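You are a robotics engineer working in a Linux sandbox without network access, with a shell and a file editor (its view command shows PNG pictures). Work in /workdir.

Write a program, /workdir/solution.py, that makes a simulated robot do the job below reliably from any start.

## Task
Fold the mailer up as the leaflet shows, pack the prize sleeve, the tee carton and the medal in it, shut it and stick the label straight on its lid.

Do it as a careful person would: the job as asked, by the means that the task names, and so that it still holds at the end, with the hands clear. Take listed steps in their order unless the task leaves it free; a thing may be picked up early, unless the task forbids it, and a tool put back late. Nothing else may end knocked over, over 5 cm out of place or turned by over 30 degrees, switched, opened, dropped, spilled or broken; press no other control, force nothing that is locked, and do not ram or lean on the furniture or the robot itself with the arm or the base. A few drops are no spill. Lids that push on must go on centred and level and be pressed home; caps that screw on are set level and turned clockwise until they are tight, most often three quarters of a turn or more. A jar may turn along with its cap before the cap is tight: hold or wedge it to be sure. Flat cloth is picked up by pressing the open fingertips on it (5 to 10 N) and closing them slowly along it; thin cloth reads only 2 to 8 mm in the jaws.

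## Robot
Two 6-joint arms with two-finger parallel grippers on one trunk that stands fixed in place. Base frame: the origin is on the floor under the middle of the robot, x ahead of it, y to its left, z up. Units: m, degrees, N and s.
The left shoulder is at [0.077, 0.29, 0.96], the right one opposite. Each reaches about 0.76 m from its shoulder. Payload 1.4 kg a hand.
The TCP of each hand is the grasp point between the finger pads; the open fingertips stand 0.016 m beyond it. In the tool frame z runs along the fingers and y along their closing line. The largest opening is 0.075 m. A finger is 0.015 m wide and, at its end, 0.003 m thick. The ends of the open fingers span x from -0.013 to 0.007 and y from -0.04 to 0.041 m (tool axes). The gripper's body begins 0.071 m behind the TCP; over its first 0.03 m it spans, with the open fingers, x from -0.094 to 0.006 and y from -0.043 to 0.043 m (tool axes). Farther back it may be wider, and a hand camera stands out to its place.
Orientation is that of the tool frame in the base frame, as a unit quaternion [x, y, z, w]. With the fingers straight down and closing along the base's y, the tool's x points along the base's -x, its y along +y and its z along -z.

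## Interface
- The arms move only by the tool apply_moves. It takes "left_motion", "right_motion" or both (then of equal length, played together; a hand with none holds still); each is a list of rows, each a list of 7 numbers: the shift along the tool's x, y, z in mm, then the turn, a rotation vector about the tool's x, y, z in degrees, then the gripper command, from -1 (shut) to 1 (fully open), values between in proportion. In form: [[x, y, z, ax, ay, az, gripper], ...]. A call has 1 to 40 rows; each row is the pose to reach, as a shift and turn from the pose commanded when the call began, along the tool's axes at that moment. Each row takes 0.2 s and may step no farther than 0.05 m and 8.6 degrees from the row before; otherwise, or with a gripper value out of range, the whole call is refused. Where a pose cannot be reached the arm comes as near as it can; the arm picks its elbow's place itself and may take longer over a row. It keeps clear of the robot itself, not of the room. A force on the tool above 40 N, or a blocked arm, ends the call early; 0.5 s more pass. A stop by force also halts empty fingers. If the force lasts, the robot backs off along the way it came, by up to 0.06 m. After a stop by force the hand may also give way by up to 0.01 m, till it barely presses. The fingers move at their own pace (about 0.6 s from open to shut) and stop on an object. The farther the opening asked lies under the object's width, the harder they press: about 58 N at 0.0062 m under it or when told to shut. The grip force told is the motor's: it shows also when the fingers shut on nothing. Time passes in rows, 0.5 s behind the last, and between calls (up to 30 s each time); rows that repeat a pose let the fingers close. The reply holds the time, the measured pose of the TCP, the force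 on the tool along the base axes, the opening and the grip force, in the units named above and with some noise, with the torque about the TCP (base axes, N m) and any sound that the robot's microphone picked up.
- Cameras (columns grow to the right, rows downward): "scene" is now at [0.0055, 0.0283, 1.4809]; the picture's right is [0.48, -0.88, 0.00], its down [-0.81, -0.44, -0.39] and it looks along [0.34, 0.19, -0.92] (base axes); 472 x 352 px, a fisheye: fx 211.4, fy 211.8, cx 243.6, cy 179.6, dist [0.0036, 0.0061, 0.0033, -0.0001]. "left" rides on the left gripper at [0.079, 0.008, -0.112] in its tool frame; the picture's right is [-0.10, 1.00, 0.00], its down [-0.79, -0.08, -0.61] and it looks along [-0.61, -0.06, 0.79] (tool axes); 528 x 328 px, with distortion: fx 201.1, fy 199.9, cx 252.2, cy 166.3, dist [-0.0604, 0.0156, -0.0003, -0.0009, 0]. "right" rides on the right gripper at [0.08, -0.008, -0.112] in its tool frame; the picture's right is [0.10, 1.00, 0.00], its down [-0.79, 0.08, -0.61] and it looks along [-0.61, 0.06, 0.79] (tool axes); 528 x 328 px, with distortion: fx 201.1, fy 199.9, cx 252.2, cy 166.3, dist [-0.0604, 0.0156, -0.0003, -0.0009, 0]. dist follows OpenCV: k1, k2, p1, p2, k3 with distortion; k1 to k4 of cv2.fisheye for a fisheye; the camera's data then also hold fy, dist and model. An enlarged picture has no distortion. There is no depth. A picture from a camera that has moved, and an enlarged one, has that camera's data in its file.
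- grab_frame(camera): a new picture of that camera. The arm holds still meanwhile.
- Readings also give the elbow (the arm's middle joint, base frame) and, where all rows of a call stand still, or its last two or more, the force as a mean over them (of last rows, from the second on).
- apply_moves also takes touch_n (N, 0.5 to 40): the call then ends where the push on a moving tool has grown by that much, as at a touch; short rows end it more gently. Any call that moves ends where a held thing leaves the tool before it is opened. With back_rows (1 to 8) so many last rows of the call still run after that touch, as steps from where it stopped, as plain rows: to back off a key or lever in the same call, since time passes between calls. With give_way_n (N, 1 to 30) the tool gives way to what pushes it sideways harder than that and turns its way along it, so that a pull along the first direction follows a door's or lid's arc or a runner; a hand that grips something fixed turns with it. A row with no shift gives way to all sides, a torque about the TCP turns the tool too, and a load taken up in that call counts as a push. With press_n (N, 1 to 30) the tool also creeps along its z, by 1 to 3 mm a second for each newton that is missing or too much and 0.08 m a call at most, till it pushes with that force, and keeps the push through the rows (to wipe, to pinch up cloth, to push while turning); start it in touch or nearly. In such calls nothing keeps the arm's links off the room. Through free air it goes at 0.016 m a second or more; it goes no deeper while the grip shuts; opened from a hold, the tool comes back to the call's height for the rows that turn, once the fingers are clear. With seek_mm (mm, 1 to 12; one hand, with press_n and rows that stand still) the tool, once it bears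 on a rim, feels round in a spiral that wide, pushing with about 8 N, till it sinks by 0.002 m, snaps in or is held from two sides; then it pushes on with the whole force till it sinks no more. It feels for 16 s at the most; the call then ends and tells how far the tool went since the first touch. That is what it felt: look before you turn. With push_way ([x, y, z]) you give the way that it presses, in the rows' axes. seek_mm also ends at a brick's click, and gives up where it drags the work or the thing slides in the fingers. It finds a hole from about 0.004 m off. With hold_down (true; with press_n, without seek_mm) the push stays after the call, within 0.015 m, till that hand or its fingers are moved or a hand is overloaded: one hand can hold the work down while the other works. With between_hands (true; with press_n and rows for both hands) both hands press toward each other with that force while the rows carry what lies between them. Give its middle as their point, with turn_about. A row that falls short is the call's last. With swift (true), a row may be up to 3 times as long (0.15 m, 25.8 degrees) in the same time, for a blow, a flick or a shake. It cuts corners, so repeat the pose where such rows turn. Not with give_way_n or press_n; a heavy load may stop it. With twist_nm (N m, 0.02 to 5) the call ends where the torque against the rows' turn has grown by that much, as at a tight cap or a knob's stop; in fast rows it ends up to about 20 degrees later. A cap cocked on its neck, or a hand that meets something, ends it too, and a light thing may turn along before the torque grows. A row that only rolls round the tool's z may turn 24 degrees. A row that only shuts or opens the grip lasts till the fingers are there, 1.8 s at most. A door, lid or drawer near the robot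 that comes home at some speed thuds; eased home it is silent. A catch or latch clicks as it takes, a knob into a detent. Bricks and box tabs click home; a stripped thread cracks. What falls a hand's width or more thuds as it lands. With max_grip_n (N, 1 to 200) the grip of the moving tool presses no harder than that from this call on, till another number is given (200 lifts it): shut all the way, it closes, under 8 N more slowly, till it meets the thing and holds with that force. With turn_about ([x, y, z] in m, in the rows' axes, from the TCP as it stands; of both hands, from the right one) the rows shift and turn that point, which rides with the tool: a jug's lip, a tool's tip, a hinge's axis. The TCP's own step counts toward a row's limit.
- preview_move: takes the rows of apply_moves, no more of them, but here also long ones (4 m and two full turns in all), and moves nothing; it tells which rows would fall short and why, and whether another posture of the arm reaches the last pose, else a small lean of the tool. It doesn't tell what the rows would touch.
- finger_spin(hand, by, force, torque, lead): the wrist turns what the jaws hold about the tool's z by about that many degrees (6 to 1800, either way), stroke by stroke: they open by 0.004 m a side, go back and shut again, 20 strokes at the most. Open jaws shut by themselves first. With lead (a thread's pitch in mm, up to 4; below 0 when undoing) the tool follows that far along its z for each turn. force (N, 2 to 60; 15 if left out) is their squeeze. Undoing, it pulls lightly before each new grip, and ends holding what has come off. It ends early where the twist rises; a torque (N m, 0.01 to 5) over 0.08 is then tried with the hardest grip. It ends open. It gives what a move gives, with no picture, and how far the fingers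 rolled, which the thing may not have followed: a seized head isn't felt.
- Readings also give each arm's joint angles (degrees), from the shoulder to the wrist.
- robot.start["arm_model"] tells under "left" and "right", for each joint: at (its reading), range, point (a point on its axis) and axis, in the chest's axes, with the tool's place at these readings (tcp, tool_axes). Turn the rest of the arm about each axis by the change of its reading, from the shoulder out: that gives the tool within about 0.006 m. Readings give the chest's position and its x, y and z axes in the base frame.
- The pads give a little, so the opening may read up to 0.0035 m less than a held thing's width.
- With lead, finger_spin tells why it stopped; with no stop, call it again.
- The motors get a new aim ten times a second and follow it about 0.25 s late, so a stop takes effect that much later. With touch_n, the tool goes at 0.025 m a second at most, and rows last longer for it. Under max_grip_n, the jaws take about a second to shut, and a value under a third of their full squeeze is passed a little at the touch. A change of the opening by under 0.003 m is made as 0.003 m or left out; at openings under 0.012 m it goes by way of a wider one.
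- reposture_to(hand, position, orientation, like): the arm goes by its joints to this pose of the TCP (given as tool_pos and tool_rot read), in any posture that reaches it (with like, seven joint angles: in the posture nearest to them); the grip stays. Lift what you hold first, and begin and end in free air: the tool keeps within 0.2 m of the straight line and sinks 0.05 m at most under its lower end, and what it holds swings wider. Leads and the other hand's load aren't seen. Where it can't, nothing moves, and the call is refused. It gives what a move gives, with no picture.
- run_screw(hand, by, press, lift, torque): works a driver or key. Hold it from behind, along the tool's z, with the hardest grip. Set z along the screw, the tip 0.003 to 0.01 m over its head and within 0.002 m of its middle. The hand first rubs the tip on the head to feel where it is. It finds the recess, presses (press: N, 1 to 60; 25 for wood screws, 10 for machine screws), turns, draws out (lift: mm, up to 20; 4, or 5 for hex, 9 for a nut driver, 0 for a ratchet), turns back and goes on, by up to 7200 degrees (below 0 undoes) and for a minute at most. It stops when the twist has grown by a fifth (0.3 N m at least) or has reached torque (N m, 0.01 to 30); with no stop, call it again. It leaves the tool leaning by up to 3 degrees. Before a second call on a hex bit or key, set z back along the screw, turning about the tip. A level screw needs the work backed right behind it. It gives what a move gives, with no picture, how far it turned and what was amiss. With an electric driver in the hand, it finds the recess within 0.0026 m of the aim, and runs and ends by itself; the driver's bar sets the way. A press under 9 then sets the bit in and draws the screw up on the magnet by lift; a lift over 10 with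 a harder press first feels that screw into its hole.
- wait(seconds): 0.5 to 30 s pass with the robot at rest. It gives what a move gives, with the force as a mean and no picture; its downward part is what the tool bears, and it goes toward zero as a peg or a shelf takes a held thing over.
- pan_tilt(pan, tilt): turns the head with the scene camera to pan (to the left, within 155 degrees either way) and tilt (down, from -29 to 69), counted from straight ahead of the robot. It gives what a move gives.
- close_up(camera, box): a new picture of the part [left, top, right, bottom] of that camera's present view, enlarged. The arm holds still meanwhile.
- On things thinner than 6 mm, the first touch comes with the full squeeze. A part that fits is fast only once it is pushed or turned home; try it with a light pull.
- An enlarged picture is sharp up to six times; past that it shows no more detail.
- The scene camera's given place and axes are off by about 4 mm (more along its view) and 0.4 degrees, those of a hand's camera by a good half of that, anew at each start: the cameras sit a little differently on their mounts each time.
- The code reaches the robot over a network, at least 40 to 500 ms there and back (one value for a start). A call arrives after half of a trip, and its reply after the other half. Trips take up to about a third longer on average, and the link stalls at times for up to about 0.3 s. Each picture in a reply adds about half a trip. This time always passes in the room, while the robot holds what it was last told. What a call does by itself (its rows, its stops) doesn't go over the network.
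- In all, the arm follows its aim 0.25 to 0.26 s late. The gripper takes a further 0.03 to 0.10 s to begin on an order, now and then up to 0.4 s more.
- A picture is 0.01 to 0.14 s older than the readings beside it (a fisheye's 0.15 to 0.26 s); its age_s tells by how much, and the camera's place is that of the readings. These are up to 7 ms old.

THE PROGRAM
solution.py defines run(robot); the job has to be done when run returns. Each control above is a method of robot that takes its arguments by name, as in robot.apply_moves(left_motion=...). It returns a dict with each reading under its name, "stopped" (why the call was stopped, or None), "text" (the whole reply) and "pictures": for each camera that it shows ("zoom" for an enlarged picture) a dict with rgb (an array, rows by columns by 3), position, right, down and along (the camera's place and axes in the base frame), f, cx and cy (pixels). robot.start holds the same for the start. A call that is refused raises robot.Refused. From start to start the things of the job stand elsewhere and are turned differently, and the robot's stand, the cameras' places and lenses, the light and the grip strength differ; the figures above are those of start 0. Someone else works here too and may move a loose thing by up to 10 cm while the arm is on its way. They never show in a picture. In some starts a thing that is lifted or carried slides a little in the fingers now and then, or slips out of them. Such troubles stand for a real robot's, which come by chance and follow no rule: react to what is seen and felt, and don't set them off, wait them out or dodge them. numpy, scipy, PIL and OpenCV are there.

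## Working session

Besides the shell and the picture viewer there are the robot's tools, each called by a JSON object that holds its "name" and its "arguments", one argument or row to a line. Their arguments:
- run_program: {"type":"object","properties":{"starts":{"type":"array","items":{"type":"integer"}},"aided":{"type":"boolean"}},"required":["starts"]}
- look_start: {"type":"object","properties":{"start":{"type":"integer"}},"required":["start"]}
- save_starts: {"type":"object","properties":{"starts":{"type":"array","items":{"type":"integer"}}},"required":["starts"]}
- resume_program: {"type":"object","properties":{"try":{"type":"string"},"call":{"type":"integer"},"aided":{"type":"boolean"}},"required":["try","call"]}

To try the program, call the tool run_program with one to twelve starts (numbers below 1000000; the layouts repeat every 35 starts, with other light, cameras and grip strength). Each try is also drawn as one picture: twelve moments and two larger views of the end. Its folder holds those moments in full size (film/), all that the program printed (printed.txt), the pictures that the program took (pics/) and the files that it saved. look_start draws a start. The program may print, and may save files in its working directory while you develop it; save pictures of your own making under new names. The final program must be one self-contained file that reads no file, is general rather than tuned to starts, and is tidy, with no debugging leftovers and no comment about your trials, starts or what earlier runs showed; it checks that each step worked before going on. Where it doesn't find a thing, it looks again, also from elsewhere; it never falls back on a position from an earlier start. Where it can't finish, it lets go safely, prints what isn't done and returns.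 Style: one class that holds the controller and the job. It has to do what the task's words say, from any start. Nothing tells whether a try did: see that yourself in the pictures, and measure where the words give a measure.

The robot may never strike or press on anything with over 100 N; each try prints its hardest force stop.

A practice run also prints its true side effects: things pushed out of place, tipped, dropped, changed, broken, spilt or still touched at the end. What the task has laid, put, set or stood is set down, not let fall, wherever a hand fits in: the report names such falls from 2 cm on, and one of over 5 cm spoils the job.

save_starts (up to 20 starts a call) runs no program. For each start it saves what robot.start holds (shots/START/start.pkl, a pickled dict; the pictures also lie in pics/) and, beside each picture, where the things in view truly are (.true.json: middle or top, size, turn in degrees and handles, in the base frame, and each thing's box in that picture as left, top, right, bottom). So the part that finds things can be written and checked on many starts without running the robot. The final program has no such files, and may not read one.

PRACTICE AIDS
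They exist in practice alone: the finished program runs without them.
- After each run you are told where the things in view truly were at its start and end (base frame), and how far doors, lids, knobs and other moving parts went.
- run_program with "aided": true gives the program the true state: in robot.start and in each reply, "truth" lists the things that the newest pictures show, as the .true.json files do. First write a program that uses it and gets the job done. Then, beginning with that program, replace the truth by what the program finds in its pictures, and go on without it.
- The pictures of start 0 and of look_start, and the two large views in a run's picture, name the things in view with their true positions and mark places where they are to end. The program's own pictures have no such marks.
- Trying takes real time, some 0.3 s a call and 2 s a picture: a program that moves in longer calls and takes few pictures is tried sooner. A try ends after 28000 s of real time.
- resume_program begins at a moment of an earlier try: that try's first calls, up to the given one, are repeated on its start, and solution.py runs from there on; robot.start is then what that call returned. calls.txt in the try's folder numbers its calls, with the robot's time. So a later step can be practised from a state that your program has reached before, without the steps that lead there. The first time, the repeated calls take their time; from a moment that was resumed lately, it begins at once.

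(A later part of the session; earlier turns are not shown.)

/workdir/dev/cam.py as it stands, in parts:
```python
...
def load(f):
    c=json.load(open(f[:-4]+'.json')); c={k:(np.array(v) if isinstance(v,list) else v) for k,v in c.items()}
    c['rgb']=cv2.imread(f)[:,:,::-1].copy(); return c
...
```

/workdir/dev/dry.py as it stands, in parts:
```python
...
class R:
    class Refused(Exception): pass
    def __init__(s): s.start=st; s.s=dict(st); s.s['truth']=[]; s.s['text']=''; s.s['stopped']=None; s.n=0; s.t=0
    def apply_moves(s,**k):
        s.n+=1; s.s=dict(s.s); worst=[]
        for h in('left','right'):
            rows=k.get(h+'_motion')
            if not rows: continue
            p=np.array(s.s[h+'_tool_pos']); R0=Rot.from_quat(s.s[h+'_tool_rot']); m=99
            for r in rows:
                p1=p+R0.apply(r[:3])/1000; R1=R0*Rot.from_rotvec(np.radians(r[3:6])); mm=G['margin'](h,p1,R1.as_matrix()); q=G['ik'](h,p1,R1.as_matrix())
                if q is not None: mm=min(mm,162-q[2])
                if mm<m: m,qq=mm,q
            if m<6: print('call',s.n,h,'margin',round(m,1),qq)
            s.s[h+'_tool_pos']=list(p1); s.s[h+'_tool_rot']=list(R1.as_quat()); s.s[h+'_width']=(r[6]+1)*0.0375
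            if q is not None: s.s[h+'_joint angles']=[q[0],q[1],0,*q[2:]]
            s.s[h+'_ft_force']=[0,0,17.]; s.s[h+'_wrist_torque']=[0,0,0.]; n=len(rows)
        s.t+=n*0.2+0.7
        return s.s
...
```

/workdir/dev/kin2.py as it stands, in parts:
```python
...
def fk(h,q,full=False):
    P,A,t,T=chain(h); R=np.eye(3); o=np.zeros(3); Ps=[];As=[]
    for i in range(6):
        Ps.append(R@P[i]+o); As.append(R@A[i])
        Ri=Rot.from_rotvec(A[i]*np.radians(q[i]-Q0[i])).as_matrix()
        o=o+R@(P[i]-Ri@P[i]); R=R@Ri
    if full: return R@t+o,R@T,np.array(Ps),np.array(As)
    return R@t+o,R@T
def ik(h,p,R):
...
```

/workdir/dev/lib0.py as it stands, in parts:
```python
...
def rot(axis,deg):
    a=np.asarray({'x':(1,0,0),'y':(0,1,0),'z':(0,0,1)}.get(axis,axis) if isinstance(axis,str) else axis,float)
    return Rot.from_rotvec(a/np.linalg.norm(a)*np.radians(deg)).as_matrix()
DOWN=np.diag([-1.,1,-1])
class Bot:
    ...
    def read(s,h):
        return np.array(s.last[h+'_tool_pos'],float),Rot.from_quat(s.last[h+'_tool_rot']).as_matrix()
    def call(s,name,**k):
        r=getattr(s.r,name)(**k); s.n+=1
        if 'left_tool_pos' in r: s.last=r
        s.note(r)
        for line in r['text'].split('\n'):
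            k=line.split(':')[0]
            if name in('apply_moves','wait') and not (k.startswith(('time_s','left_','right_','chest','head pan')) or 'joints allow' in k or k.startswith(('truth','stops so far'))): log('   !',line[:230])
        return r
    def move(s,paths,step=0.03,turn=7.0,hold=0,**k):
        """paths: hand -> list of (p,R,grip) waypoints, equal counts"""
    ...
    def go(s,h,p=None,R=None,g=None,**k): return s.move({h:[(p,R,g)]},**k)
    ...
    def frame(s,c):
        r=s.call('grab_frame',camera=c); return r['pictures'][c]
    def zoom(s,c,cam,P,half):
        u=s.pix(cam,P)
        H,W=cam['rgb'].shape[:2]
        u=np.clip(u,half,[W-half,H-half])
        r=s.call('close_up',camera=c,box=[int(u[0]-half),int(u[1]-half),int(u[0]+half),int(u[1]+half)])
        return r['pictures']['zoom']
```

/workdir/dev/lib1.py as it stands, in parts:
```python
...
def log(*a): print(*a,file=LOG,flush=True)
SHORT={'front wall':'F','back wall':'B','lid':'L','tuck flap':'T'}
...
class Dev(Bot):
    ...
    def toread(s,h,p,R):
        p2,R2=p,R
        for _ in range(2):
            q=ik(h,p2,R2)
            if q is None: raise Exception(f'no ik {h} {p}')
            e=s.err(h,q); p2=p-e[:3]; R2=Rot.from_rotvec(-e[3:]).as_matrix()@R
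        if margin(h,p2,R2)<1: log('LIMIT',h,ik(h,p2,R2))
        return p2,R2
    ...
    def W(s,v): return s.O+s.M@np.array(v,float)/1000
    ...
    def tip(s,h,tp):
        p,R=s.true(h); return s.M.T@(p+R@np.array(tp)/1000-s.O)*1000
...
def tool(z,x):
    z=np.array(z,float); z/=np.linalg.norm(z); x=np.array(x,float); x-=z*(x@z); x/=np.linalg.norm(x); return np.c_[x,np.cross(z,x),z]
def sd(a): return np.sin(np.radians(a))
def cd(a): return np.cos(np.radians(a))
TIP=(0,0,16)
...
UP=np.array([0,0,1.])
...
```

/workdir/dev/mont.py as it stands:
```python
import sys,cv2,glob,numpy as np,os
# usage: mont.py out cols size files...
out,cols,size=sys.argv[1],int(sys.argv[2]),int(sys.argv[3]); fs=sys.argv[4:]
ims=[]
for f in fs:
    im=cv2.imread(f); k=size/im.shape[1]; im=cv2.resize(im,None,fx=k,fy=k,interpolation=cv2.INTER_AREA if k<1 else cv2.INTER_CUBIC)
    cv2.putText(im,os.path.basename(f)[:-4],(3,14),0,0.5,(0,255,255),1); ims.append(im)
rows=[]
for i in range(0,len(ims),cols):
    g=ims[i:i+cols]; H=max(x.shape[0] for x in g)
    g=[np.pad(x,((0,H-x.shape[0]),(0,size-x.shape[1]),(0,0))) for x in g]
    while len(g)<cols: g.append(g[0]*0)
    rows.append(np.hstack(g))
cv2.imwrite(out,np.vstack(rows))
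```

```bash
cd /workdir; cat > dev/lib2.py <<'E'
SGN={'right':1,'left':-1}; OTHER={'right':'left','left':'right'}; KP=np.array([80,80,80,10,10,10.])
def ori(az=0,fwd=0,side=0,yaw=0):
    """own-side orientation: camera azimuth, tip pointing away by fwd, pointing across by side"""
    return rot('z',yaw)@rot('x',fwd)@rot('y',side)@tool((0,0,-1),(cd(az),sd(az),0))
def FP(w): return (0,w/2,16)
def FM(w): return (0,-w/2,16)
def dn(f): return (0,0,-f)
class D2(Dev):
    dz={'left':0,'right':0}
    def err(s,h,q):
        e=super().err(h,q); e[2]+=s.dz[h]/1000; return e
    def box(s):
        m=s.truth.get('mailer')
        if m: s.O=np.array([*m['centre'][:2],.74]); s.M=rot('z',m['yaw'])
    def aim(s,h,v,R,w,tp,F=None):
        g=SGN[h]; S=np.array([g,1,1.]); T=np.array([1,g,1.]); R=s.M@(S[:,None]*R*T[None]); tp=R@(np.array(tp)*T)/1000
        p,R=s.toread(h,s.W(np.array(v)*S)-tp,R)
        if F is not None:
            q=ik(h,p,R); _,_,Ps,As=fk(h,q,True); p,R=fk(h,q+np.degrees(np.cross(As,p+tp-Ps)@(s.M@(np.array(F)*S))/KP))
        return p,R,None if w is None else w/37.5-1
    def m(s,h,*l,**k): return s.m2({h:l},**k)
    def m2(s,paths,**k):
        k.setdefault('turn',8.4); return s.move({h:[s.aim(h,*x) for x in l] for h,l in paths.items()},**k)
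    def at(s,h,tp=TIP): return s.tip(h,np.array(tp)*[1,SGN[h],1])*[SGN[h],1,1]
    def F(s,h): return s.M.T@np.array(s.last[h+'_ft_force'])*[SGN[h],1,1]
    def Tq(s,h): return s.M.T@np.array(s.last[h+'_wrist_torque'])*[1,SGN[h],SGN[h]]
    def w(s,h): return s.last[h+'_width']*1000
    def say(s,tag,h,tp=TIP): log(f'[{s.n}] {tag} {h[0]} at',s.at(h,tp),'F',s.F(h),'w',round(s.w(h),1))
    def ang(s,names,cam='scene',tag=None,v=(0,0,20),half=30):
        if cam=='scene':
            if s.cam is None: s.cam=s.frame('scene')
            c=s.zoom('scene',s.cam,s.W(v),half)
        else: c=s.frame(cam)
        if tag: cv2.imwrite(f'v_{s.n:03d}_{tag}.png',c['rgb'][:,:,::-1])
        T={SHORT.get(t['name'][7:]):t.get('now') for t in s.last.get('truth',[])}
        return ' '.join(f'{n}={T.get(n)}' for n in names.split() if n in T)
    def look(s,tag=None,cam='scene',v=(0,0,20),half=45):
        a=s.ang(' '.join(SHORT.values()),cam,tag,v,half); m=s.truth.get('mailer'); log(f'[{s.n}] look {tag}',a,'| box',s.M.T@(np.array(m['centre'])-s.O)*1000,m['yaw'],m['tilt'])
    def park(s,*hs):
        P={}
        for h in hs:
            p,R=s.cmd[h]; g=SGN[h]
            P[h]=[(np.r_[p[:2],max(p[2],0.87)],R,None),(np.array([0.28,-0.34*g,0.97]),rot('z',g*35)@DOWN,None)]
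        s.move(P,step=0.045,turn=8.4)
    def drag(s,h,v,X,Y,yaw,R=None):
        R=ori(-30,5,10) if R is None else R; v=np.array([*v,2.7])
        s.m(h,(v+UP*60,R,60,TIP),(v+UP*8,R,60,TIP),(v,R,60,TIP,dn(9)),hold=1,step=0.04)
        O0,y0=s.O.copy(),np.degrees(np.arctan2(s.M[1,0],s.M[0,0])); P=[]
        for u in np.linspace(0,1,6)[1:]:
            s.O=O0+(np.array([X,Y,.74])-O0)*u; s.M=rot('z',y0+(yaw-y0)*u); d=s.M.T@(np.array([X,Y,.74])-O0); d*=3.5/np.linalg.norm(d)
            P.append(s.aim(h,v,R,60,TIP,(d[0]*SGN[h],d[1],-9)))
        s.move({h:P},step=0.012,hold=1); s.m(h,(v+UP*10,R,60,TIP),(v+UP*70,R,60,TIP))
    def hold(s,h,xy,R,f=15,w=0,z=2.7):
        s.m(h,((*xy,70),R,w,TIP),((*xy,z+8),R,w,TIP),step=0.045); s.m(h,((*xy,z),R,w,TIP,dn(f)),step=0.012,hold=1)
def pinch(b,h,x,yb,out,lean,tops,F=16,sq=10,cl=12,tag=None):
    """jaw line along y; out=-1: front wall, +1: back wall"""
    R=lambda a:ori(0,out*a,lean); A,B=(FM,FP) if out<0 else (FP,FM); lev=-2.0; ya=yb-out*75
    b.m(h,((x,yb,60),R(lev),75,B(75)),((x,yb,10),R(lev),75,B(75)),hold=1,step=0.045,max_grip_n=200)
    mid=(x,(ya+yb)/2,1.3)
    for it in range(5):
        b.m(h,(mid,R(lev),75,TIP,dn(F)),step=0.012,hold=2)
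        f=b.F(h); t=b.Tq(h); share=0.5-out*(t[0]-0.016*cd(lean)*f[1])/(0.075*f[2])
        log(f'[{b.n}] pinch lev {lev:.1f} share {share:.2f} F',f,b.at(h,A(75)),b.at(h,B(75)))
        if abs(share-0.5)<0.2: break
        lev+=np.clip((0.5-share)*3,-2,2)
    w=75-cl; ya+=out*cl/2; a0=np.array([x,ya,2.7])
    b.m(h,(mid,R(lev),w,TIP,dn(F)),hold=1)
    b.grip[h]=-1; b.call('apply_moves',**{h+'_motion':[[0,0,0,0,0,0,-1]]},max_grip_n=sq)
    for a in tops:
        w=b.w(h); b.m(h,(a0,R(lev+a),0,A(w),dn(F)),turn=2 if a<25 else 4)
        if tag: log('  a',a,b.ang('F B L Lbe Rbe Lw Rw',h,f'{tag}{a}'),'w',b.w(h),b.at(h,A(b.w(h))),b.at(h,B(b.w(h))))
    return a0,lev
E
python3 - <<'E'
s=open('/workdir/dev/dry.py').read()
s=s.replace("                if mm<m:","""                if q is not None:
                    _,_,Ps,_=G['fk'](h,q,True); u=np.linspace(0,1,6)[:,None]; S=np.vstack([Ps[2]+(Ps[3]-Ps[2])*u,Ps[3]+(Ps[4]-Ps[3])*u,Ps[4]+R1.as_matrix()[:,2]*0.09*u])
                    bd=min(bd,np.linalg.norm(np.maximum(np.stack([S[:,0],abs(S[:,1])-.08,S[:,2]-.82],-1),0),axis=-1).min())
                if mm<m:""").replace("m=99\n","m=99; bd=9\n").replace("            if m<6:","            if bd<0.21: print('call',s.n,h,'body',round(bd,3))\n            if m<6:")
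s=s.replace("s.s['truth']=[]","s.s['truth']=[dict(name='mailer',centre=[*map(float,sys.argv[2:4]),.741],yaw=float(sys.argv[4]),tilt=0)] if len(sys.argv)>2 else []; s.start=s.s")
open('/workdir/dev/dry.py','w').write(s)
E
cat > dev/e19.py <<'E'
def run(robot):
    b=D2(robot); L,Rr='left','right'; b.dz={'left':4,'right':-1}
    b.call('pan_tilt',pan=0,tilt=60); b.park(L,Rr)
    b.drag(L,(30,30),0.445,0.04,-90); b.look('drag',L); b.box()
    a0,lev=pinch(b,L,55,-112,-1,30,(18,),tag='p')
    R=lambda f:ori(0,f,15); B=FP(50)
    b.m(Rr,((50,-125,60),R(48),50,B),((50,-118,3),R(48),50,B),((50,-96,1),R(48),50,B),hold=1); b.say('under',Rr,B)
    log(b.ang('F',Rr,'under'))
    b.m(L,(a0,ori(0,-lev-6,30),75,FM(75),dn(14)),turn=4)
    arc=lambda a,r:(50,-49-r*cd(a),1.4+r*sd(a))
    b.m(Rr,*[(arc(a,44),R(min(48,95-a)),50,B) for a in (15,30,45,60,75,88)],hold=1); b.say('up',Rr,B)
    log(b.ang('F',Rr,'up'))
    b.m(Rr,(arc(55,46),R(35),50,B),(arc(45,75),R(25),50,B),((50,-110,80),R(25),0,TIP)); log('rest',b.ang('F',Rr,'rest'))
    H=ori(-20,5,38)
    b.m(L,(a0+UP*80,ori(0,0,30),75,FM(75)),max_grip_n=200); b.look(None,L); b.box()
    b.hold(L,(45,30),H,18); b.say('hold',L)
    def stick(a,r=42,t=4): return (50,-49-r*cd(a)-t*sd(a),1.4+r*sd(a)-t*cd(a))
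    a0=40
    for top,T in((100,0),(100,20),(125,0),(145,0),(145,20),(160,0),(175,0)):
        As=np.arange(a0-25,top+1,5.)
        b.m(Rr,(stick(As[0],70),R(25),0,TIP),*[(stick(a),R(25),0,TIP) for a in As[::2]],(stick(top),R(25),0,TIP),hold=1)
        if T: b.call('wait',seconds=T)
        f=b.F(Rr); held=b.ang('F',Rr,f'h{top}')
        b.m(Rr,*[(stick(a,46),R(25),0,TIP) for a in np.linspace(top,a0-25,6)],(stick(a0-25,70),R(25),0,TIP),hold=1)
        rest=b.ang('F',Rr); log(f'[{b.n}]',top,T,'held',held,'rest',rest,f)
        if rest: a0=min(float(rest[2:]),80)
        if a0<15: return
    b.call('wait',seconds=30); log(b.ang('F',Rr,'end'))
E
dev/mk e19; python3 dev/dry.py 12 0.445 0.04 -90 2>&1 | tail
```

```text
<string>:274: RuntimeWarning: divide by zero encountered in scalar divide
<string>:274: RuntimeWarning: invalid value encountered in multiply
Traceback (most recent call last):
  File "/workdir/dev/dry.py", line 32, in <module>
    r=R(); G['run'](r); print('calls',r.n,'time',round(r.t))
           ~~~~~~~~^^^
  File "<string>", line 300, in run
  File "<string>", line 276, in drag
  File "<string>", line 36, in move
ValueError: cannot convert float NaN to integer
```

```bash
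cd /workdir; sed -i 's#d\*=3.5/np.linalg.norm(d)#d*=3.5/(np.linalg.norm(d)+1e-4)#' dev/lib2.py; dev/mk e19; python3 dev/dry.py 12 0.445 0.04 -90 2>&1 | tail
```

```text
calls 55 time 88
```

{"name": "run_program", "arguments": {
  "starts": [12],
  "aided": true
}}

```text
start 12: the program ran to its end; ended at 51 s after 28 calls; force stops 1, the hardest at 40 N; side effects: pz box is still touched; picture: runs/030_start12/film.png
truly, at the start (base frame, m): mailer middle [0.384, 0.056, 0.741], turned -91.0 degrees; prize sleeve middle [0.609, 0.286, 0.761], turned -170.0 degrees; mailer inside top [0.388, 0.056, 0.743], turned -91.0 degrees; tee carton middle [0.455, 0.383, 0.749], turned 111.0 degrees; medal middle [0.355, -0.209, 0.749], turned -172.0 degrees; label middle [0.602, -0.17, 0.804], turned -97.0 degrees; mailer right front ear middle [0.307, -0.044, 0.741], turned to -0.0 degrees (shut 90.0, open 0.0); mailer right outer wall middle [0.383, -0.056, 0.741], turned to -0.0 degrees (shut 90.0, open 0.0); mailer right wall top middle [0.383, -0.088, 0.741], turned to -0.0 degrees (shut 90.0, open 0.0); mailer front wall middle [0.307, 0.057, 0.741], turned to 0.0 degrees (shut 90.0, open 0.0); mailer right inner wall middle [0.382, -0.119, 0.741], turned to -0.0 degrees (shut 90.0, open 0.0); mailer right back ear middle [0.459, -0.046, 0.741], turned to 0.0 degrees (shut 90.0, open 0.0); mailer left front ear middle [0.309, 0.158, 0.741], turned to -0.0 degrees (shut 90.0, open 0.0); mailer back wall middle [0.462, 0.055, 0.741], turned to -0.0 degrees (shut 90.0, open 0.0); mailer left outer wall middle [0.385, 0.168, 0.741], turned to -0.0 degrees (shut 90.0, open 0.0); mailer right lid wing middle [0.537, -0.038, 0.741], turned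 to 0.0 degrees (shut 90.0, open 0.0)
truly, at the end (base frame, m): mailer middle [0.44, 0.047, 0.741], turned -86.0 degrees; prize sleeve middle [0.609, 0.286, 0.761], turned -170.0 degrees; mailer inside top [0.444, 0.048, 0.743], turned -86.0 degrees; tee carton middle [0.455, 0.383, 0.749], turned 111.0 degrees; medal middle [0.355, -0.209, 0.749], turned -172.0 degrees; label middle [0.602, -0.17, 0.804], turned -97.0 degrees; mailer left outer wall middle [0.432, 0.159, 0.742], turned to 0.7 degrees (shut 90.0, open 0.0); mailer right front ear middle [0.372, -0.059, 0.743], turned to 0.0 degrees (shut 90.0, open 0.0); mailer left back ear middle [0.508, 0.154, 0.742], turned to 1.2 degrees (shut 90.0, open 0.0); mailer front wall middle [0.363, 0.042, 0.743], turned to 4.0 degrees (shut 90.0, open 0.0); mailer left wall top middle [0.429, 0.191, 0.742], turned to 0.2 degrees (shut 90.0, open 0.0); mailer left front ear middle [0.357, 0.143, 0.744], turned to 0.7 degrees (shut 90.0, open 0.0); mailer back wall middle [0.518, 0.053, 0.742], turned to 0.2 degrees (shut 90.0, open 0.0); mailer left inner wall middle [0.427, 0.222, 0.743], turned to 0.1 degrees (shut 90.0, open 0.0); mailer right outer wall middle [0.448, -0.064, 0.742], turned to 0.0 degrees (shut 90.0, open 0.0); mailer left lid wing middle [0.586, 0.151, 0.742], turned to 0.7 degrees (shut 90.0, open 0.0)
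truly, parts that move: mailer right front ear turns from 90 (shut) to 0 (open) degrees: -0 at the start, -0 to -0 on the way, 0 at the end; mailer right outer wall turns from 90 (shut) to 0 (open) degrees: -0 at the start, -0 to 0.1 on the way, 0 at the end; mailer right wall top turns from 90 (shut) to 0 (open) degrees: -0 at the start, -0 to -0 on the way, -0 at the end; mailer front wall turns from 90 (shut) to 0 (open) degrees: 0 at the start, 0 to 18.3 on the way, 4 at the end; mailer right inner wall turns from 90 (shut) to 0 (open) degrees: -0 at the start, -0 to -0 on the way, -0 at the end; mailer right back ear turns from 90 (shut) to 0 (open) degrees: 0 at the start, 0 to 0 on the way, -0 at the end; mailer left front ear turns from 90 (shut) to 0 (open) degrees: -0 at the start, -0 to 0.7 on the way, 0.7 at the end; mailer back wall turns from 90 (shut) to 0 (open) degrees: -0 at the start, -0.2 to 0.2 on the way, 0.2 at the end
```

```bash
cd /workdir; dev/lg 4 400
```

```text
[6] look drag.0.0.0.0.0.0.0.1.0.0 | box [ -3. -10.   1.] -93.0 0
[8] pinch lev -2.0 share 0.99 F [ 0.7 -3.9 20.7] [ 60.8 -43.9   3.8] [  61.2 -118.9    2.4]
[9] pinch lev -3.5 share 0.37 F [ 1.9  0.  18.8] [ 60.1 -44.5   4.1] [  60.3 -119.4    1.7]
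  a 18 F=18.3.0.1.0 w 56.300000000000004 [ 61.9 -51.5   4. ] [  61.9 -105.8   18.8]
   ! stopped in row 17 (right hand): the force on the tool passed its limit at 40 N (the readings are from after the stop); the commanded pose is now the measured one
[14] under r at [  50.3 -107.3    3.4] F [-0.4 -0.  -0.3] w 49.0
F=4.5
[17] up r at [ 51.  -51.3  46.9] F [-0.2 -0.4 -0.4] w 49.0
F=4.9
rest F=3.4
[22] look None F=4.0.1.7.2.1.7.2.0.0.0 | box [-4.3  4.8  2. ] -86.0 0
[24] hold l at [54.8  9.   5.4] F [ 0.8 -0.5  6.6] w 0.0
[28] 100 0 held F=4.0 rest F=4.0 [ 0.8 -0.7  0.4]
```

View /workdir/t.png

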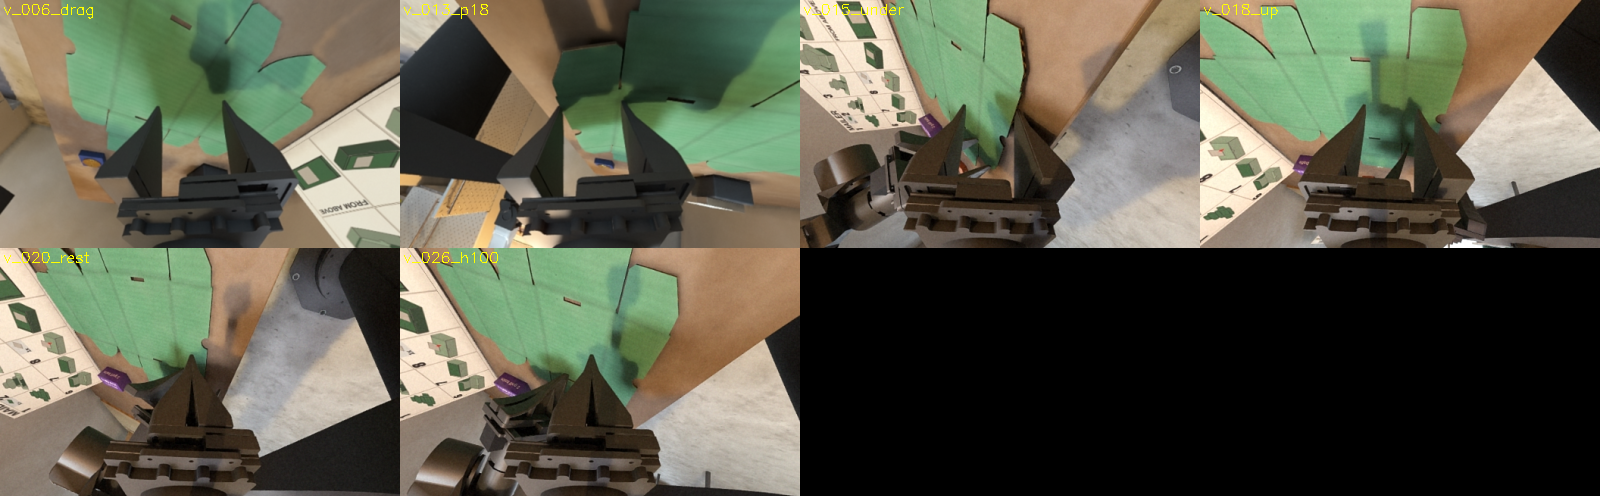

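```bash
cd /workdir; cat > /tmp/a.py <<'E'
import os; os.chdir('/tmp')
for f in('lib0','kin2','cal12','lib1','lib2'): exec(open(f'/workdir/dev/{f}.py').read())
np.set_printoptions(precision=2,suppress=True,linewidth=200)
L=pickle.load(open('/workdir/runs/029_start12/rec.pkl','rb'))
for n,h,c,r,F,Tq in L:
    if h=='left' and 3<n<18:
        q=ik(h,*r); qc=ik(h,*c); p,R,Ps,As=fk(h,q,True); J=np.vstack([np.cross(As,p-Ps).T,As.T])
        print(n,'dq',q-qc,'tau',J.T@np.r_[F,Tq],'F',np.array(F),'T',np.array(Tq),'dp',(r[0]-c[0])*1000)
h='left'; M=rot('z',-90); S=np.array([-1,1,1.])
for R in(ori(-20,5,38),ori(0,0,30),ori(0,0,0),ori(-60,30,10)):
    R=M@(S[:,None]*R*np.array([1,-1,1.])[None]); tip=np.array([.47,.09,.743]); p=tip-R[:,2]*.016; q=ik(h,p,R); _,_,Ps,As=fk(h,q,True); J=np.cross(As,tip-Ps).T
    C=J@np.diag(1/KP)@J.T*1000; print(q,'C mm/N\n',C,np.linalg.eigvalsh(C))
E
python3 /tmp/a.py; sed -n 20,30p runs/030_start12/calls.txt | cut -c1-250
```

```text
4 dq [-0.08 -1.86 -0.2   1.66  0.34  0.65] tau [-0.08 -1.68 -0.23  0.54 -0.15  0.08] F [-2.4  0.7  5.1] T [ 0.01 -0.02 -0.02] dp [ 0.92  1.46 14.06]
5 dq [ 0.1  -2.47 -0.38  2.41 -0.22  0.76] tau [ 0.14 -2.13 -0.3   0.69 -0.27  0.12] F [-3.   0.3  6.5] T [ 0.04  0.   -0.02] dp [ 0.89 -1.56 19.66]
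6 dq [-0.29 -2.64  0.02  3.26 -0.31  0.25] tau [-0.23 -2.23  0.11  1.14 -0.15  0.2 ] F [-4.6  1.5  7.6] T [ 0.04  0.02 -0.03] dp [-3.71  1.66 19.64]
7 dq [-0.8  -2.15 -1.08  2.49 -0.22  0.2 ] tau [-1.78 -3.75 -1.6   0.24  0.22  0.03] F [-1.   4.3  9.5] T [-0.02 -0.01 -0.01] dp [ 5.81  4.96 19.76]
8 dq [-0.3  -1.5   0.76 -0.07 -0.21  0.05] tau [-0.36 -0.89  0.28  0.66  0.02  0.11] F [-2.6  1.4  3.5] T [ 0.    0.04 -0.03] dp [1.11 1.59 8.33]
9 dq [-0.08  0.65  0.11 -0.05 -0.31 -0.05] tau [-0.55  0.02  0.13  0.09  0.16 -0.02] F [-0.4  1.4  0.1] T [-0.06 -0.03 -0.02] dp [-2.33 -0.08 -4.95]
10 dq [ 0.02 -0.4  -0.16  0.54 -0.26 -0.31] tau [-0.01 -0.4  -0.29 -0.08 -0.01 -0.05] F [0.2 0.1 1.1] T [ 0.    0.06 -0.05] dp [ 0.31 -0.8   2.59]
11 dq [-0.13 -1.19 -0.24  1.42 -0.3  -0.3 ] tau [ 0.31 -1.38  0.27  0.4  -0.09  0.05] F [-3.9  0.1  5.6] T [0.03 0.   0.  ] dp [0.63 0.12 6.99]
12 dq [-0.11 -2.56 -0.36  2.89 -0.29 -0.28] tau [-0.05 -3.67 -0.42  0.35  0.04  0.01] F [-6.1  1.6 12.8] T [-0.02  0.01 -0.03] dp [ 0.81 -0.04 14.56]
13 dq [ 0.21 -3.54 -0.5   3.88 -0.23  0.03] tau [ 0.11 -5.42 -0.45  0.63  0.01  0.05] F [-9.6  1.9 19.3] T [ 0.03  0.06 -0.01] dp [ 1.14 -2.55 20.19]
14 dq [-0.04 -3.99  0.03  4.63 -0.27 -0.06] tau [-0.15 -5.3   0.19  1.09  0.11 -0.01] F [-11.2   3.1  20. ] T [ 0.03  0.08 -0.08] dp [-3.68  0.37 20.26]
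15 dq [-0.38 -3.32 -0.72  3.37  0.22 -0.6 ] tau [-0.16 -5.17 -0.8   0.37  0.13 -0.03] F [-7.7  2.3 17.9] T [ 0.01  0.13 -0.05] dp [ 5.45  2.53 20.27]
16 dq [ 0.11 -1.68  0.29  0.84  0.55  0.07] tau [ 0.16 -1.86  0.17  0.43 -0.05  0.06] F [-4.4  0.6  7.3] T [-0.01  0.07  0.  ] dp [0.75 0.6  8.91]
17 dq [-0.1   0.54  0.15 -0.06  0.01 -0.2 ] tau [-0.18  0.42  0.29  0.07  0.06  0.01] F [ 0.   0.4 -1.2] T [-0.03 -0.05  0.02] dp [-2.21  1.47 -4.26]
[ 17.63  46.52  96.15  19.54  55.53 -48.54] C mm/N
 [[ 8.85 -0.15  2.79]
 [-0.15  5.25 -2.18]
 [ 2.79 -2.18  3.84]] [ 1.55  6.06 10.32]
[ 20.95  47.8   90.22  30.32  62.16 -66.15] C mm/N
 [[ 9.05 -0.68  2.67]
 [-0.68  5.95 -1.96]
 [ 2.67 -1.96  3.48]] [ 1.79  6.13 10.55]
[ 31.78  59.76  65.79  54.45  90.   -58.22] C mm/N
 [[ 7.95 -1.33  1.65]
 [-1.33  6.91 -0.22]
 [ 1.65 -0.22  3.16]] [2.64 6.15 9.23]
[ 29.65  39.64 109.35  -0.06  95.32  -4.51] C mm/N
 [[ 7.76 -1.23  4.4 ]
 [-1.23  7.   -2.12]
 [ 4.4  -2.12  4.26]] [ 1.07  6.16 11.79]
20 38.5 s grab_frame
21 40.0 s apply_moves
22 40.2 s grab_frame
23 42.1 s apply_moves
24 44.6 s apply_moves
25 48.1 s apply_moves
26 48.4 s grab_frame
27 50.8 s apply_moves
28 50.9 s grab_frame
```

```bash
cd /workdir; ls runs/030_start12/film; python3 dev/mont.py t.png 3 530 $(ls runs/030_start12/film/* | tail -6); sed -i 's/ \[A-Za-z\]\*=-\\?\[01\]\\b/ [A-Za-z]*=-\\?[01]\\.[0-9]\\b/' dev/lg; cat dev/lg
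```

```text
00_0s.png
01_7s.png
02_12s.png
03_12s.png
04_18s.png
05_25s.png
06_31s.png
07_38s.png
08_45s.png
09_45s.png
10_51s.png
11_51s.png
#!/bin/bash
# usage: lg cols width [glob]  : log and montage of the newest run
d=$(ls -d /workdir/runs/* | tail -1); cd $d; sed 's/ [A-Za-z]*=-\?[01]\.[0-9]\b//g; s/array//' log.txt
[ -n "$1" ] && python3 /workdir/dev/mont.py /workdir/t.png $1 $2 ${3:-v_*.png}
```

View /workdir/t.png

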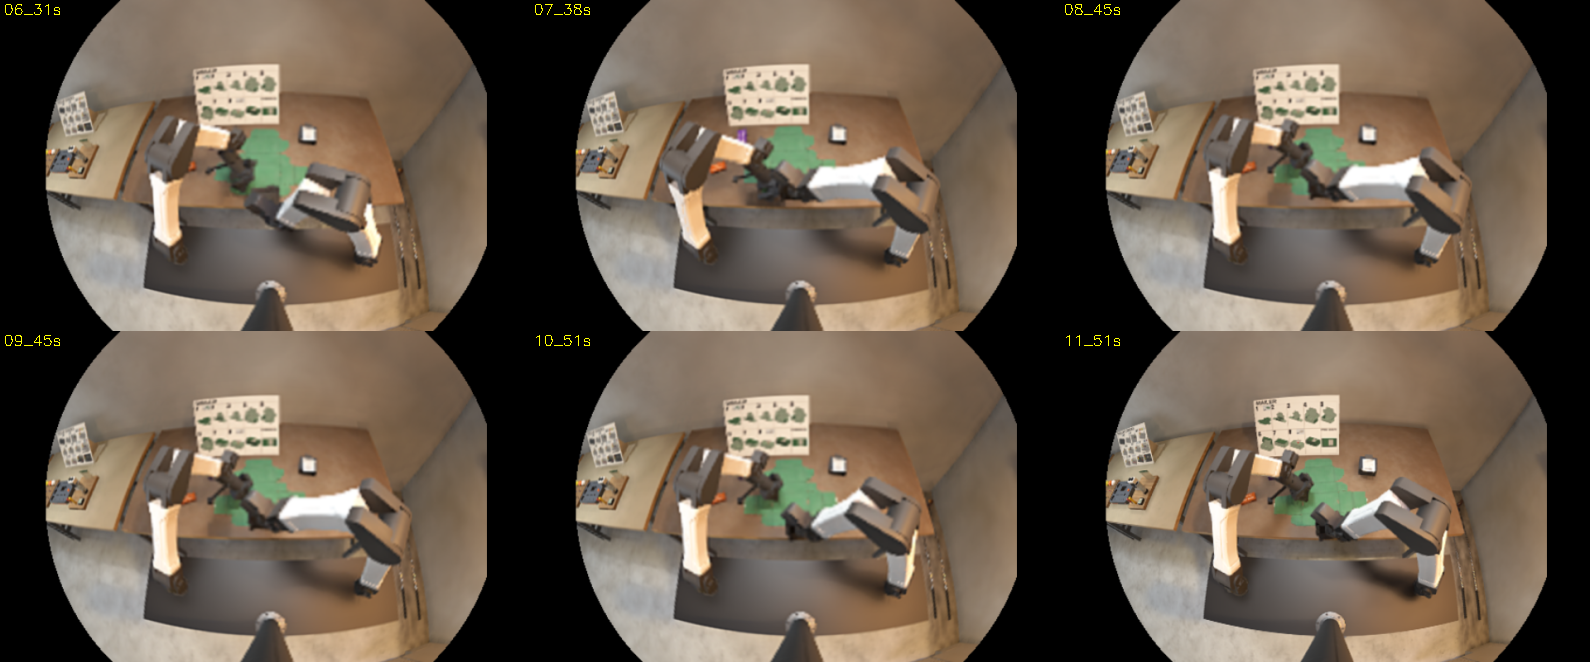

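```bash
cd /workdir; cat > dev/e20.py <<'E'
def run(robot):
    b=D2(robot); L,Rr='left','right'; b.dz={'left':4,'right':-1}
    b.call('pan_tilt',pan=0,tilt=60); b.park(L,Rr)
    H=ori(-20,5,38); h=L
    def info(t):
        q=ik(h,*b.read(h)); qc=ik(h,*b.cmd[h]); b.say(t,h); log('     dq',q-qc,'dp',(b.read(h)[0]-b.cmd[h][0])*1000,b.Tq(h))
    for w in (0,10):
        b.m(h,((45,30,70),H,w,TIP),((45,30,10),H,w,TIP)); b.m(h,((45,30,0),H,w,TIP),step=0.005,hold=1); info('touch')
        for f in (3,6,12,18):
            b.m(h,((45,30,0),H,w,TIP,dn(f)),step=0.012,hold=1); info(f)
        log(b.last['text'][-400:]); b.call('wait',seconds=3); info('wait')
        b.m(h,((45,30,0),H,w,TIP),step=0.012); b.m(h,((45,30,50),H,w,TIP)); b.look(None,L); b.box()
    b.hold(h,(45,30),H,18); info('hold'); log(b.last['text'][-400:]); b.call('wait',seconds=3); info('wait')
E
dev/mk e20
```

```text
(no output)
```

{"name": "run_program", "arguments": {
  "starts": [12],
  "aided": true
}}

```text
start 12: the program ran to its end; ended at 44 s after 25 calls; force stops 0; side effects: pz box is still touched; picture: runs/031_start12/film.png
truly, at the start (base frame, m): mailer middle [0.384, 0.056, 0.741], turned -91.0 degrees; prize sleeve middle [0.609, 0.286, 0.761], turned -170.0 degrees; mailer inside top [0.388, 0.056, 0.743], turned -91.0 degrees; tee carton middle [0.455, 0.383, 0.749], turned 111.0 degrees; medal middle [0.355, -0.209, 0.749], turned -172.0 degrees; label middle [0.602, -0.17, 0.804], turned -97.0 degrees; mailer right front ear middle [0.307, -0.044, 0.741], turned to -0.0 degrees (shut 90.0, open 0.0); mailer right outer wall middle [0.383, -0.056, 0.741], turned to -0.0 degrees (shut 90.0, open 0.0); mailer right wall top middle [0.383, -0.088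, 0.741], turned to -0.0 degrees (shut 90.0, open 0.0); mailer front wall middle [0.307, 0.057, 0.741], turned to 0.0 degrees (shut 90.0, open 0.0); mailer right inner wall middle [0.382, -0.119, 0.741], turned to -0.0 degrees (shut 90.0, open 0.0); mailer right back ear middle [0.459, -0.046, 0.741], turned to 0.0 degrees (shut 90.0, open 0.0); mailer left front ear middle [0.309, 0.158, 0.741], turned to -0.0 degrees (shut 90.0, open 0.0); mailer back wall middle [0.462, 0.055, 0.741], turned to -0.0 degrees (shut 90.0, open 0.0); mailer left outer wall middle [0.385, 0.168, 0.741], turned to -0.0 degrees (shut 90.0, open 0.0); mailer right lid wing middle [0.537, -0.038, 0.741], turned to 0.0 degrees (shut 90.0, open 0.0)
truly, at the end (base frame, m): mailer middle [0.386, 0.054, 0.741], turned -91.0 degrees; prize sleeve middle [0.609, 0.286, 0.761], turned -170.0 degrees; mailer inside top [0.39, 0.054, 0.743], turned -91.0 degrees; tee carton middle [0.455, 0.383, 0.749], turned 111.0 degrees; medal middle [0.355, -0.209, 0.749], turned -172.0 degrees; label middle [0.602, -0.17, 0.804], turned -97.0 degrees; mailer left outer wall middle [0.387, 0.166, 0.742], turned to 0.0 degrees (shut 90.0, open 0.0); mailer left back ear middle [0.463, 0.154, 0.742], turned to 0.0 degrees (shut 90.0, open 0.0); mailer back wall middle [0.464, 0.053, 0.741], turned to 0.0 degrees (shut 90.0, open 0.0); mailer left front ear middle [0.311, 0.156, 0.742], turned to 0.0 degrees (shut 90.0, open 0.0); mailer front wall middle [0.309, 0.055, 0.742], turned to 0.0 degrees (shut 90.0, open 0.0); mailer left inner wall middle [0.388, 0.229, 0.742], turned to -0.0 degrees (shut 90.0, open 0.0); mailer left lid wing middle [0.541, 0.145, 0.742], turned to 0.0 degrees (shut 90.0, open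 0.0); mailer lid middle [0.539, 0.052, 0.741], turned to 0.0 degrees (shut 90.0, open 0.0); mailer right back ear middle [0.461, -0.048, 0.742], turned to 0.0 degrees (shut 90.0, open 0.0); mailer right outer wall middle [0.385, -0.058, 0.742], turned to 0.0 degrees (shut 90.0, open 0.0)
truly, parts that move: mailer right front ear turns from 90 (shut) to 0 (open) degrees: -0 at the start, -0 to -0 on the way, -0 at the end; mailer right outer wall turns from 90 (shut) to 0 (open) degrees: -0 at the start, -0 to -0 on the way, 0 at the end; mailer right wall top turns from 90 (shut) to 0 (open) degrees: -0 at the start, -0 to -0 on the way, -0 at the end; mailer front wall turns from 90 (shut) to 0 (open) degrees: 0 at the start, 0 to 0 on the way, 0 at the end; mailer right inner wall turns from 90 (shut) to 0 (open) degrees: -0 at the start, -0 to -0 on the way, -0 at the end; mailer right back ear turns from 90 (shut) to 0 (open) degrees: 0 at the start, 0 to 0 on the way, 0 at the end; mailer left front ear turns from 90 (shut) to 0 (open) degrees: -0 at the start, -0 to -0 on the way, 0 at the end; mailer back wall turns from 90 (shut) to 0 (open) degrees: -0 at the start, -0 to -0 on the way, 0 at the end
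```

```bash
cd /workdir; dev/lg | cut -c1-200 | grep -v '^right\|^chest'
```

```text
[4] touch l at [45.  29.8  6.9] F [ 0.3 -0.9  1.5] w 0.0
     dq [-0.  -1.2  0.1  0.9 -0.1  0.4] dp [-0.2  0.   6.9] [-0.  0.  0.]
[5] 3 l at [45.1 29.7  6.2] F [ 1.3 -0.7  6. ] w 0.0
     dq [-0.1 -1.9 -0.4  0.1 -1.4  0.3] dp [ 7.1 -6.  15. ] [ 0.  0. -0.]
[6] 6 l at [45.1 29.1  5.4] F [ 1.3 -2.5  8.9] w 0.0
     dq [-0.1 -2.4 -1.1 -0.2 -2.7  0.3] dp [ 14.1 -12.2  22.7] [-0.  0. -0.]
[7] 12 l at [46.1 29.2  4.5] F [ 1.6 -0.4 15.5] w 0.0
     dq [-0.1 -4.  -2.  -1.7 -5.   0.5] dp [ 30.  -24.1  37.4] [ 0.  0. -0.]
[8] 18 l at [46.8 28.3  3.9] F [ 1.  -2.8 19.9] w 0.0
     dq [-0.1 -5.6 -2.9 -3.  -7.5  0.7] dp [ 45.8 -36.6  50.9] [ 0.1  0.1 -0. ]
0.3]
left joints allow a turn about the tool's z of: [60.0, -180.0]
head pan, tilt: [0.0, 60.1]
[9] wait l at [46.8 28.3  3.9] F [ 0.5 -1.8 20.6] w 0.0
     dq [-0.1 -5.6 -2.9 -3.  -7.5  0.7] dp [ 45.8 -36.6  50.9] [ 0.   0.1 -0. ]
[12] look None | box [1. 1. 2.] -91.0 0
[14] touch l at [44.3 31.5  7.9] F [-0.4  0.   2.8] w 9.9
     dq [-0.  -1.3  0.   0.7 -0.   0.3] dp [ 1.4 -0.7  7.8] [-0. -0. -0.]
[15] 3 l at [45.  31.6  6.7] F [ 1.1 -1.7  6.8] w 9.9
     dq [-0.1 -1.9 -0.4 -0.2 -1.3  0.2] dp [ 8.9 -6.1 15.5] [ 0. -0. -0.]
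[16] 6 l at [45.4 31.5  6.1] F [ 1.1 -2.  10. ] w 9.7
     dq [-0.1 -2.6 -1.  -0.8 -2.6  0.2] dp [ 16.4 -12.   23.5] [ 0.1 -0.  -0. ]
[17] 12 l at [46.  30.8  5.3] F [ 1.  -1.6 16.4] w 9.7
     dq [-0.1 -4.2 -1.9 -2.2 -4.9  0.3] dp [ 31.7 -24.3  38.4] [ 0.1 -0.1 -0.1]
[18] 18 l at [46.7 30.4  4.3] F [ 2.1 -1.9 22.6] w 9.7
     dq [-0.1 -5.8 -2.6 -3.9 -7.4  0.5] dp [ 48.  -36.8  51.4] [ 0.1  0.  -0. ]
.3, 0.8, -0.2]
left joints allow a turn about the tool's z of: [60.0, -180.0]
head pan, tilt: [0.0, 60.1]
[19] wait l at [46.7 30.3  4.2] F [ 1.3 -1.  22.2] w 9.7
     dq [-0.1 -5.7 -2.7 -3.8 -7.4  0.6] dp [ 47.9 -36.8  51.3] [0.1 0.  0. ]
[22] look None | box [1. 1. 1.] -91.0 0
[24] hold l at [50.2 26.3  3.8] F [-0.  -1.9 21. ] w 0.0
     dq [-0.  -5.6 -2.6 -2.8 -6.4  0.4] dp [ 43.9 -33.6  48.9] [ 0.1  0.1 -0. ]
0.3]
left joints allow a turn about the tool's z of: [60.0, -180.0]
head pan, tilt: [0.0, 60.1]
[25] wait l at [50.2 26.3  3.8] F [ 0.3 -1.4 20.7] w 0.0
     dq [-0.  -5.6 -2.6 -2.8 -6.4  0.4] dp [ 43.9 -33.6  48.9] [0.1 0.  0. ]
```

```bash
cd /workdir; python3 - <<'E'
s=open('dev/lib2.py').read()
s=s.replace('''    def at(s,h''','''    def servo(s,h,v,R,w,tp,n=4,tol=1.5,gain=1.0,cap=45,**k):
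        """push on until the readings show the tool point at v"""
        p,Rt,g=s.aim(h,v,R,w,tp); qt=ik(h,p,Rt)
        for i in range(n):
            if np.linalg.norm(s.at(h,tp)-v)<tol: break
            pn,Rn=fk(h,ik(h,*s.cmd[h])+gain*(qt-ik(h,*s.read(h))))
            if np.linalg.norm(pn-p)>cap/1000: break
            s.go(h,pn,Rn,step=0.012,**k)
    def load(s,h,tp=TIP):
        q=ik(h,*s.read(h)); p,R,Ps,As=fk(h,q,True); J=np.cross(As,p+R@(np.array(tp)*[1,SGN[h],1])/1000-Ps); t=KP*np.radians(ik(h,*s.cmd[h])-q); W=1/np.array([4,8,8,1,1,1.])
        return s.M.T@np.linalg.lstsq(J*W[:,None],t*W,rcond=None)[0]*[SGN[h],1,1]
    def at(s,h''')
s=s.replace("'F',s.F(h),'w'","'F',s.F(h),'load',s.load(h,tp),'w'")
s=s.replace("s.m(h,((*xy,z),R,w,TIP,dn(f)),step=0.012,hold=1)","s.m(h,((*xy,z-3),R,w,TIP),((*xy,z-3),R,w,TIP,dn(3)),step=0.006); s.m(h,((*xy,z-3),R,w,TIP,dn(f)),step=0.02)")
s=s.replace("    mid=(x,(ya+yb)/2,1.3)\n","    mid=(x,(ya+yb)/2,-1); b.m(h,(mid,R(lev),75,TIP),(mid,R(lev),75,TIP,dn(3)),step=0.006)\n")
s=s.replace("a0=np.array([x,ya,2.7])","a0=np.array([x,ya,0])")
s=s.replace("(v,R,60,TIP,dn(9)),hold=1,step=0.04)","step=0.04); v[2]=0; s.m(h,(v,R,60,TIP),(v,R,60,TIP,dn(3)),(v,R,60,TIP,dn(9)),step=0.008)")
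open('dev/lib2.py','w').write(s)
s=open('dev/e19.py').read()
s=s.replace("b.dz={'left':4,'right':-1}","b.dz={'left':0,'right':-3}").replace("(18,)","(24,)")
s=s.replace("b.m(Rr,((50,-125,60),R(48),50,B),((50,-118,3),R(48),50,B),((50,-96,1),R(48),50,B),hold=1)","b.m(Rr,((50,-125,60),R(48),50,B),((50,-120,14),R(48),50,B)); b.m(Rr,((50,-114,5),R(48),50,B),((50,-92,5),R(48),50,B),step=0.01)")
s=s.replace("(15,30,45,60,75,88)],hold=1);","(15,30,45,60,75,88)],hold=1); b.say('up',Rr,B); b.servo(Rr,arc(88,44),R(7),50,B);")
s=s.replace("        if T: b.call","        b.say('lag',Rr); b.servo(Rr,stick(top),R(25),0,TIP,cap=70); b.say('top',Rr)\n        if T: b.call")
open('dev/e19.py','w').write(s)
E
dev/mk e19; python3 dev/dry.py 12 0.445 0.04 -90 2>&1 | tail
```

```text
calls 59 time 93
```

{"name": "run_program", "arguments": {
  "starts": [12],
  "aided": true
}}

```text
start 12: the program ran to its end; ended at 60 s after 35 calls; force stops 0; side effects: pz box is still touched; picture: runs/032_start12/film.png
truly, at the start (base frame, m): mailer middle [0.384, 0.056, 0.741], turned -91.0 degrees; prize sleeve middle [0.609, 0.286, 0.761], turned -170.0 degrees; mailer inside top [0.388, 0.056, 0.743], turned -91.0 degrees; tee carton middle [0.455, 0.383, 0.749], turned 111.0 degrees; medal middle [0.355, -0.209, 0.749], turned -172.0 degrees; label middle [0.602, -0.17, 0.804], turned -97.0 degrees; mailer right front ear middle [0.307, -0.044, 0.741], turned to -0.0 degrees (shut 90.0, open 0.0); mailer right outer wall middle [0.383, -0.056, 0.741], turned to -0.0 degrees (shut 90.0, open 0.0); mailer right wall top middle [0.383, -0.088, 0.741], turned to -0.0 degrees (shut 90.0, open 0.0); mailer front wall middle [0.307, 0.057, 0.741], turned to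 0.0 degrees (shut 90.0, open 0.0); mailer right inner wall middle [0.382, -0.119, 0.741], turned to -0.0 degrees (shut 90.0, open 0.0); mailer right back ear middle [0.459, -0.046, 0.741], turned to 0.0 degrees (shut 90.0, open 0.0); mailer left front ear middle [0.309, 0.158, 0.741], turned to -0.0 degrees (shut 90.0, open 0.0); mailer back wall middle [0.462, 0.055, 0.741], turned to -0.0 degrees (shut 90.0, open 0.0); mailer left outer wall middle [0.385, 0.168, 0.741], turned to -0.0 degrees (shut 90.0, open 0.0); mailer right lid wing middle [0.537, -0.038, 0.741], turned to 0.0 degrees (shut 90.0, open 0.0)
truly, at the end (base frame, m): mailer middle [0.424, 0.048, 0.741], turned -91.0 degrees; mailer inside top [0.428, 0.048, 0.743], turned -91.0 degrees; tee carton middle [0.455, 0.383, 0.749], turned 111.0 degrees; medal middle [0.355, -0.209, 0.749], turned -172.0 degrees; label middle [0.602, -0.17, 0.804], turned -97.0 degrees; mailer left outer wall middle [0.427, 0.16, 0.742], turned to 0.0 degrees (shut 90.0, open 0.0); mailer left back ear middle [0.502, 0.147, 0.742], turned to 0.1 degrees (shut 90.0, open 0.0); mailer right front ear middle [0.347, -0.052, 0.742], turned to 0.0 degrees (shut 90.0, open 0.0); mailer back wall middle [0.502, 0.046, 0.741], turned to -0.0 degrees (shut 90.0, open 0.0); mailer front wall middle [0.347, 0.049, 0.742], turned to 0.1 degrees (shut 90.0, open 0.0); mailer left wall top middle [0.427, 0.191, 0.742], turned to -0.0 degrees (shut 90.0, open 0.0); mailer left front ear middle [0.35, 0.15, 0.742], turned to 0.0 degrees (shut 90.0, open 0.0); mailer left inner wall middle [0.428, 0.222, 0.742], turned to -0.0 degrees (shut 90.0, open 0.0); mailer left lid wing middle [0.58, 0.137, 0.742], turned to 0.0 degrees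 (shut 90.0, open 0.0); mailer right outer wall middle [0.422, -0.064, 0.742], turned to 0.0 degrees (shut 90.0, open 0.0); mailer lid middle [0.578, 0.045, 0.742], turned to 0.1 degrees (shut 90.0, open 0.0)
truly, parts that move: mailer right front ear turns from 90 (shut) to 0 (open) degrees: -0 at the start, -0 to -0 on the way, 0 at the end; mailer right outer wall turns from 90 (shut) to 0 (open) degrees: -0 at the start, -0 to 0.1 on the way, 0 at the end; mailer right wall top turns from 90 (shut) to 0 (open) degrees: -0 at the start, -0 to -0 on the way, -0 at the end; mailer front wall turns from 90 (shut) to 0 (open) degrees: 0 at the start, 0 to 0.4 on the way, 0.1 at the end; mailer right inner wall turns from 90 (shut) to 0 (open) degrees: -0 at the start, -0 to -0 on the way, 0 at the end; mailer right back ear turns from 90 (shut) to 0 (open) degrees: 0 at the start, 0 to 0 on the way, 0 at the end; mailer left front ear turns from 90 (shut) to 0 (open) degrees: -0 at the start, -0 to -0 on the way, 0 at the end; mailer back wall turns from 90 (shut) to 0 (open) degrees: -0 at the start, -0.1 to -0 on the way, -0 at the end
```

```bash
cd /workdir; dev/lg 4 400
```

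```text
[7] look drag | box [ -3. -11.   2.] -92.0 0
[10] pinch lev -2.0 share 0.34 F [ 0.9  0.6 16.3] [ 56.8 -38.1   0.2] [  56.9 -113.    -2.2]
  a 24 w 41.8 [ 56.8 -48.3   0.3] [ 56.6 -87.4  15.1]
[16] under r at [ 51.9 -93.1   4.9] F [ 2.1 -1.2  0.9] load [-0.4  0.7 -0.6] w 49.0
F=0.3
[19] up r at [ 55.  -54.3  45.2] F [ 0.5 -0.2 -0.4] load [-0.8  0.3 -0.7] w 51.2
[23] up r at [ 48.3 -50.6  46.6] F [ 2.9 -1.1  1.9] load [-0.5  0.8 -2.6] w 51.2
F=0.1
rest
[28] look None | box [ -4.6 -10.2   2. ] -91.0 0
[31] hold l at [46.5 28.8 -0.7] F [ 0.4 -0.7 19.2] load [  0.   -0.1 -17.1] w 0.0
[32] lag r at [ 50.6 -46.2  44.7] F [ 0.7 -0.7 -0.5] load [-0.2  0.5 -1. ] w 0.0
[32] top r at [ 50.6 -46.2  44.7] F [ 0.7 -0.7 -0.5] load [-0.2  0.5 -1. ] w 0.0
[35] 100 0 held rest [ 0.7 -0.7 -0.5]
```

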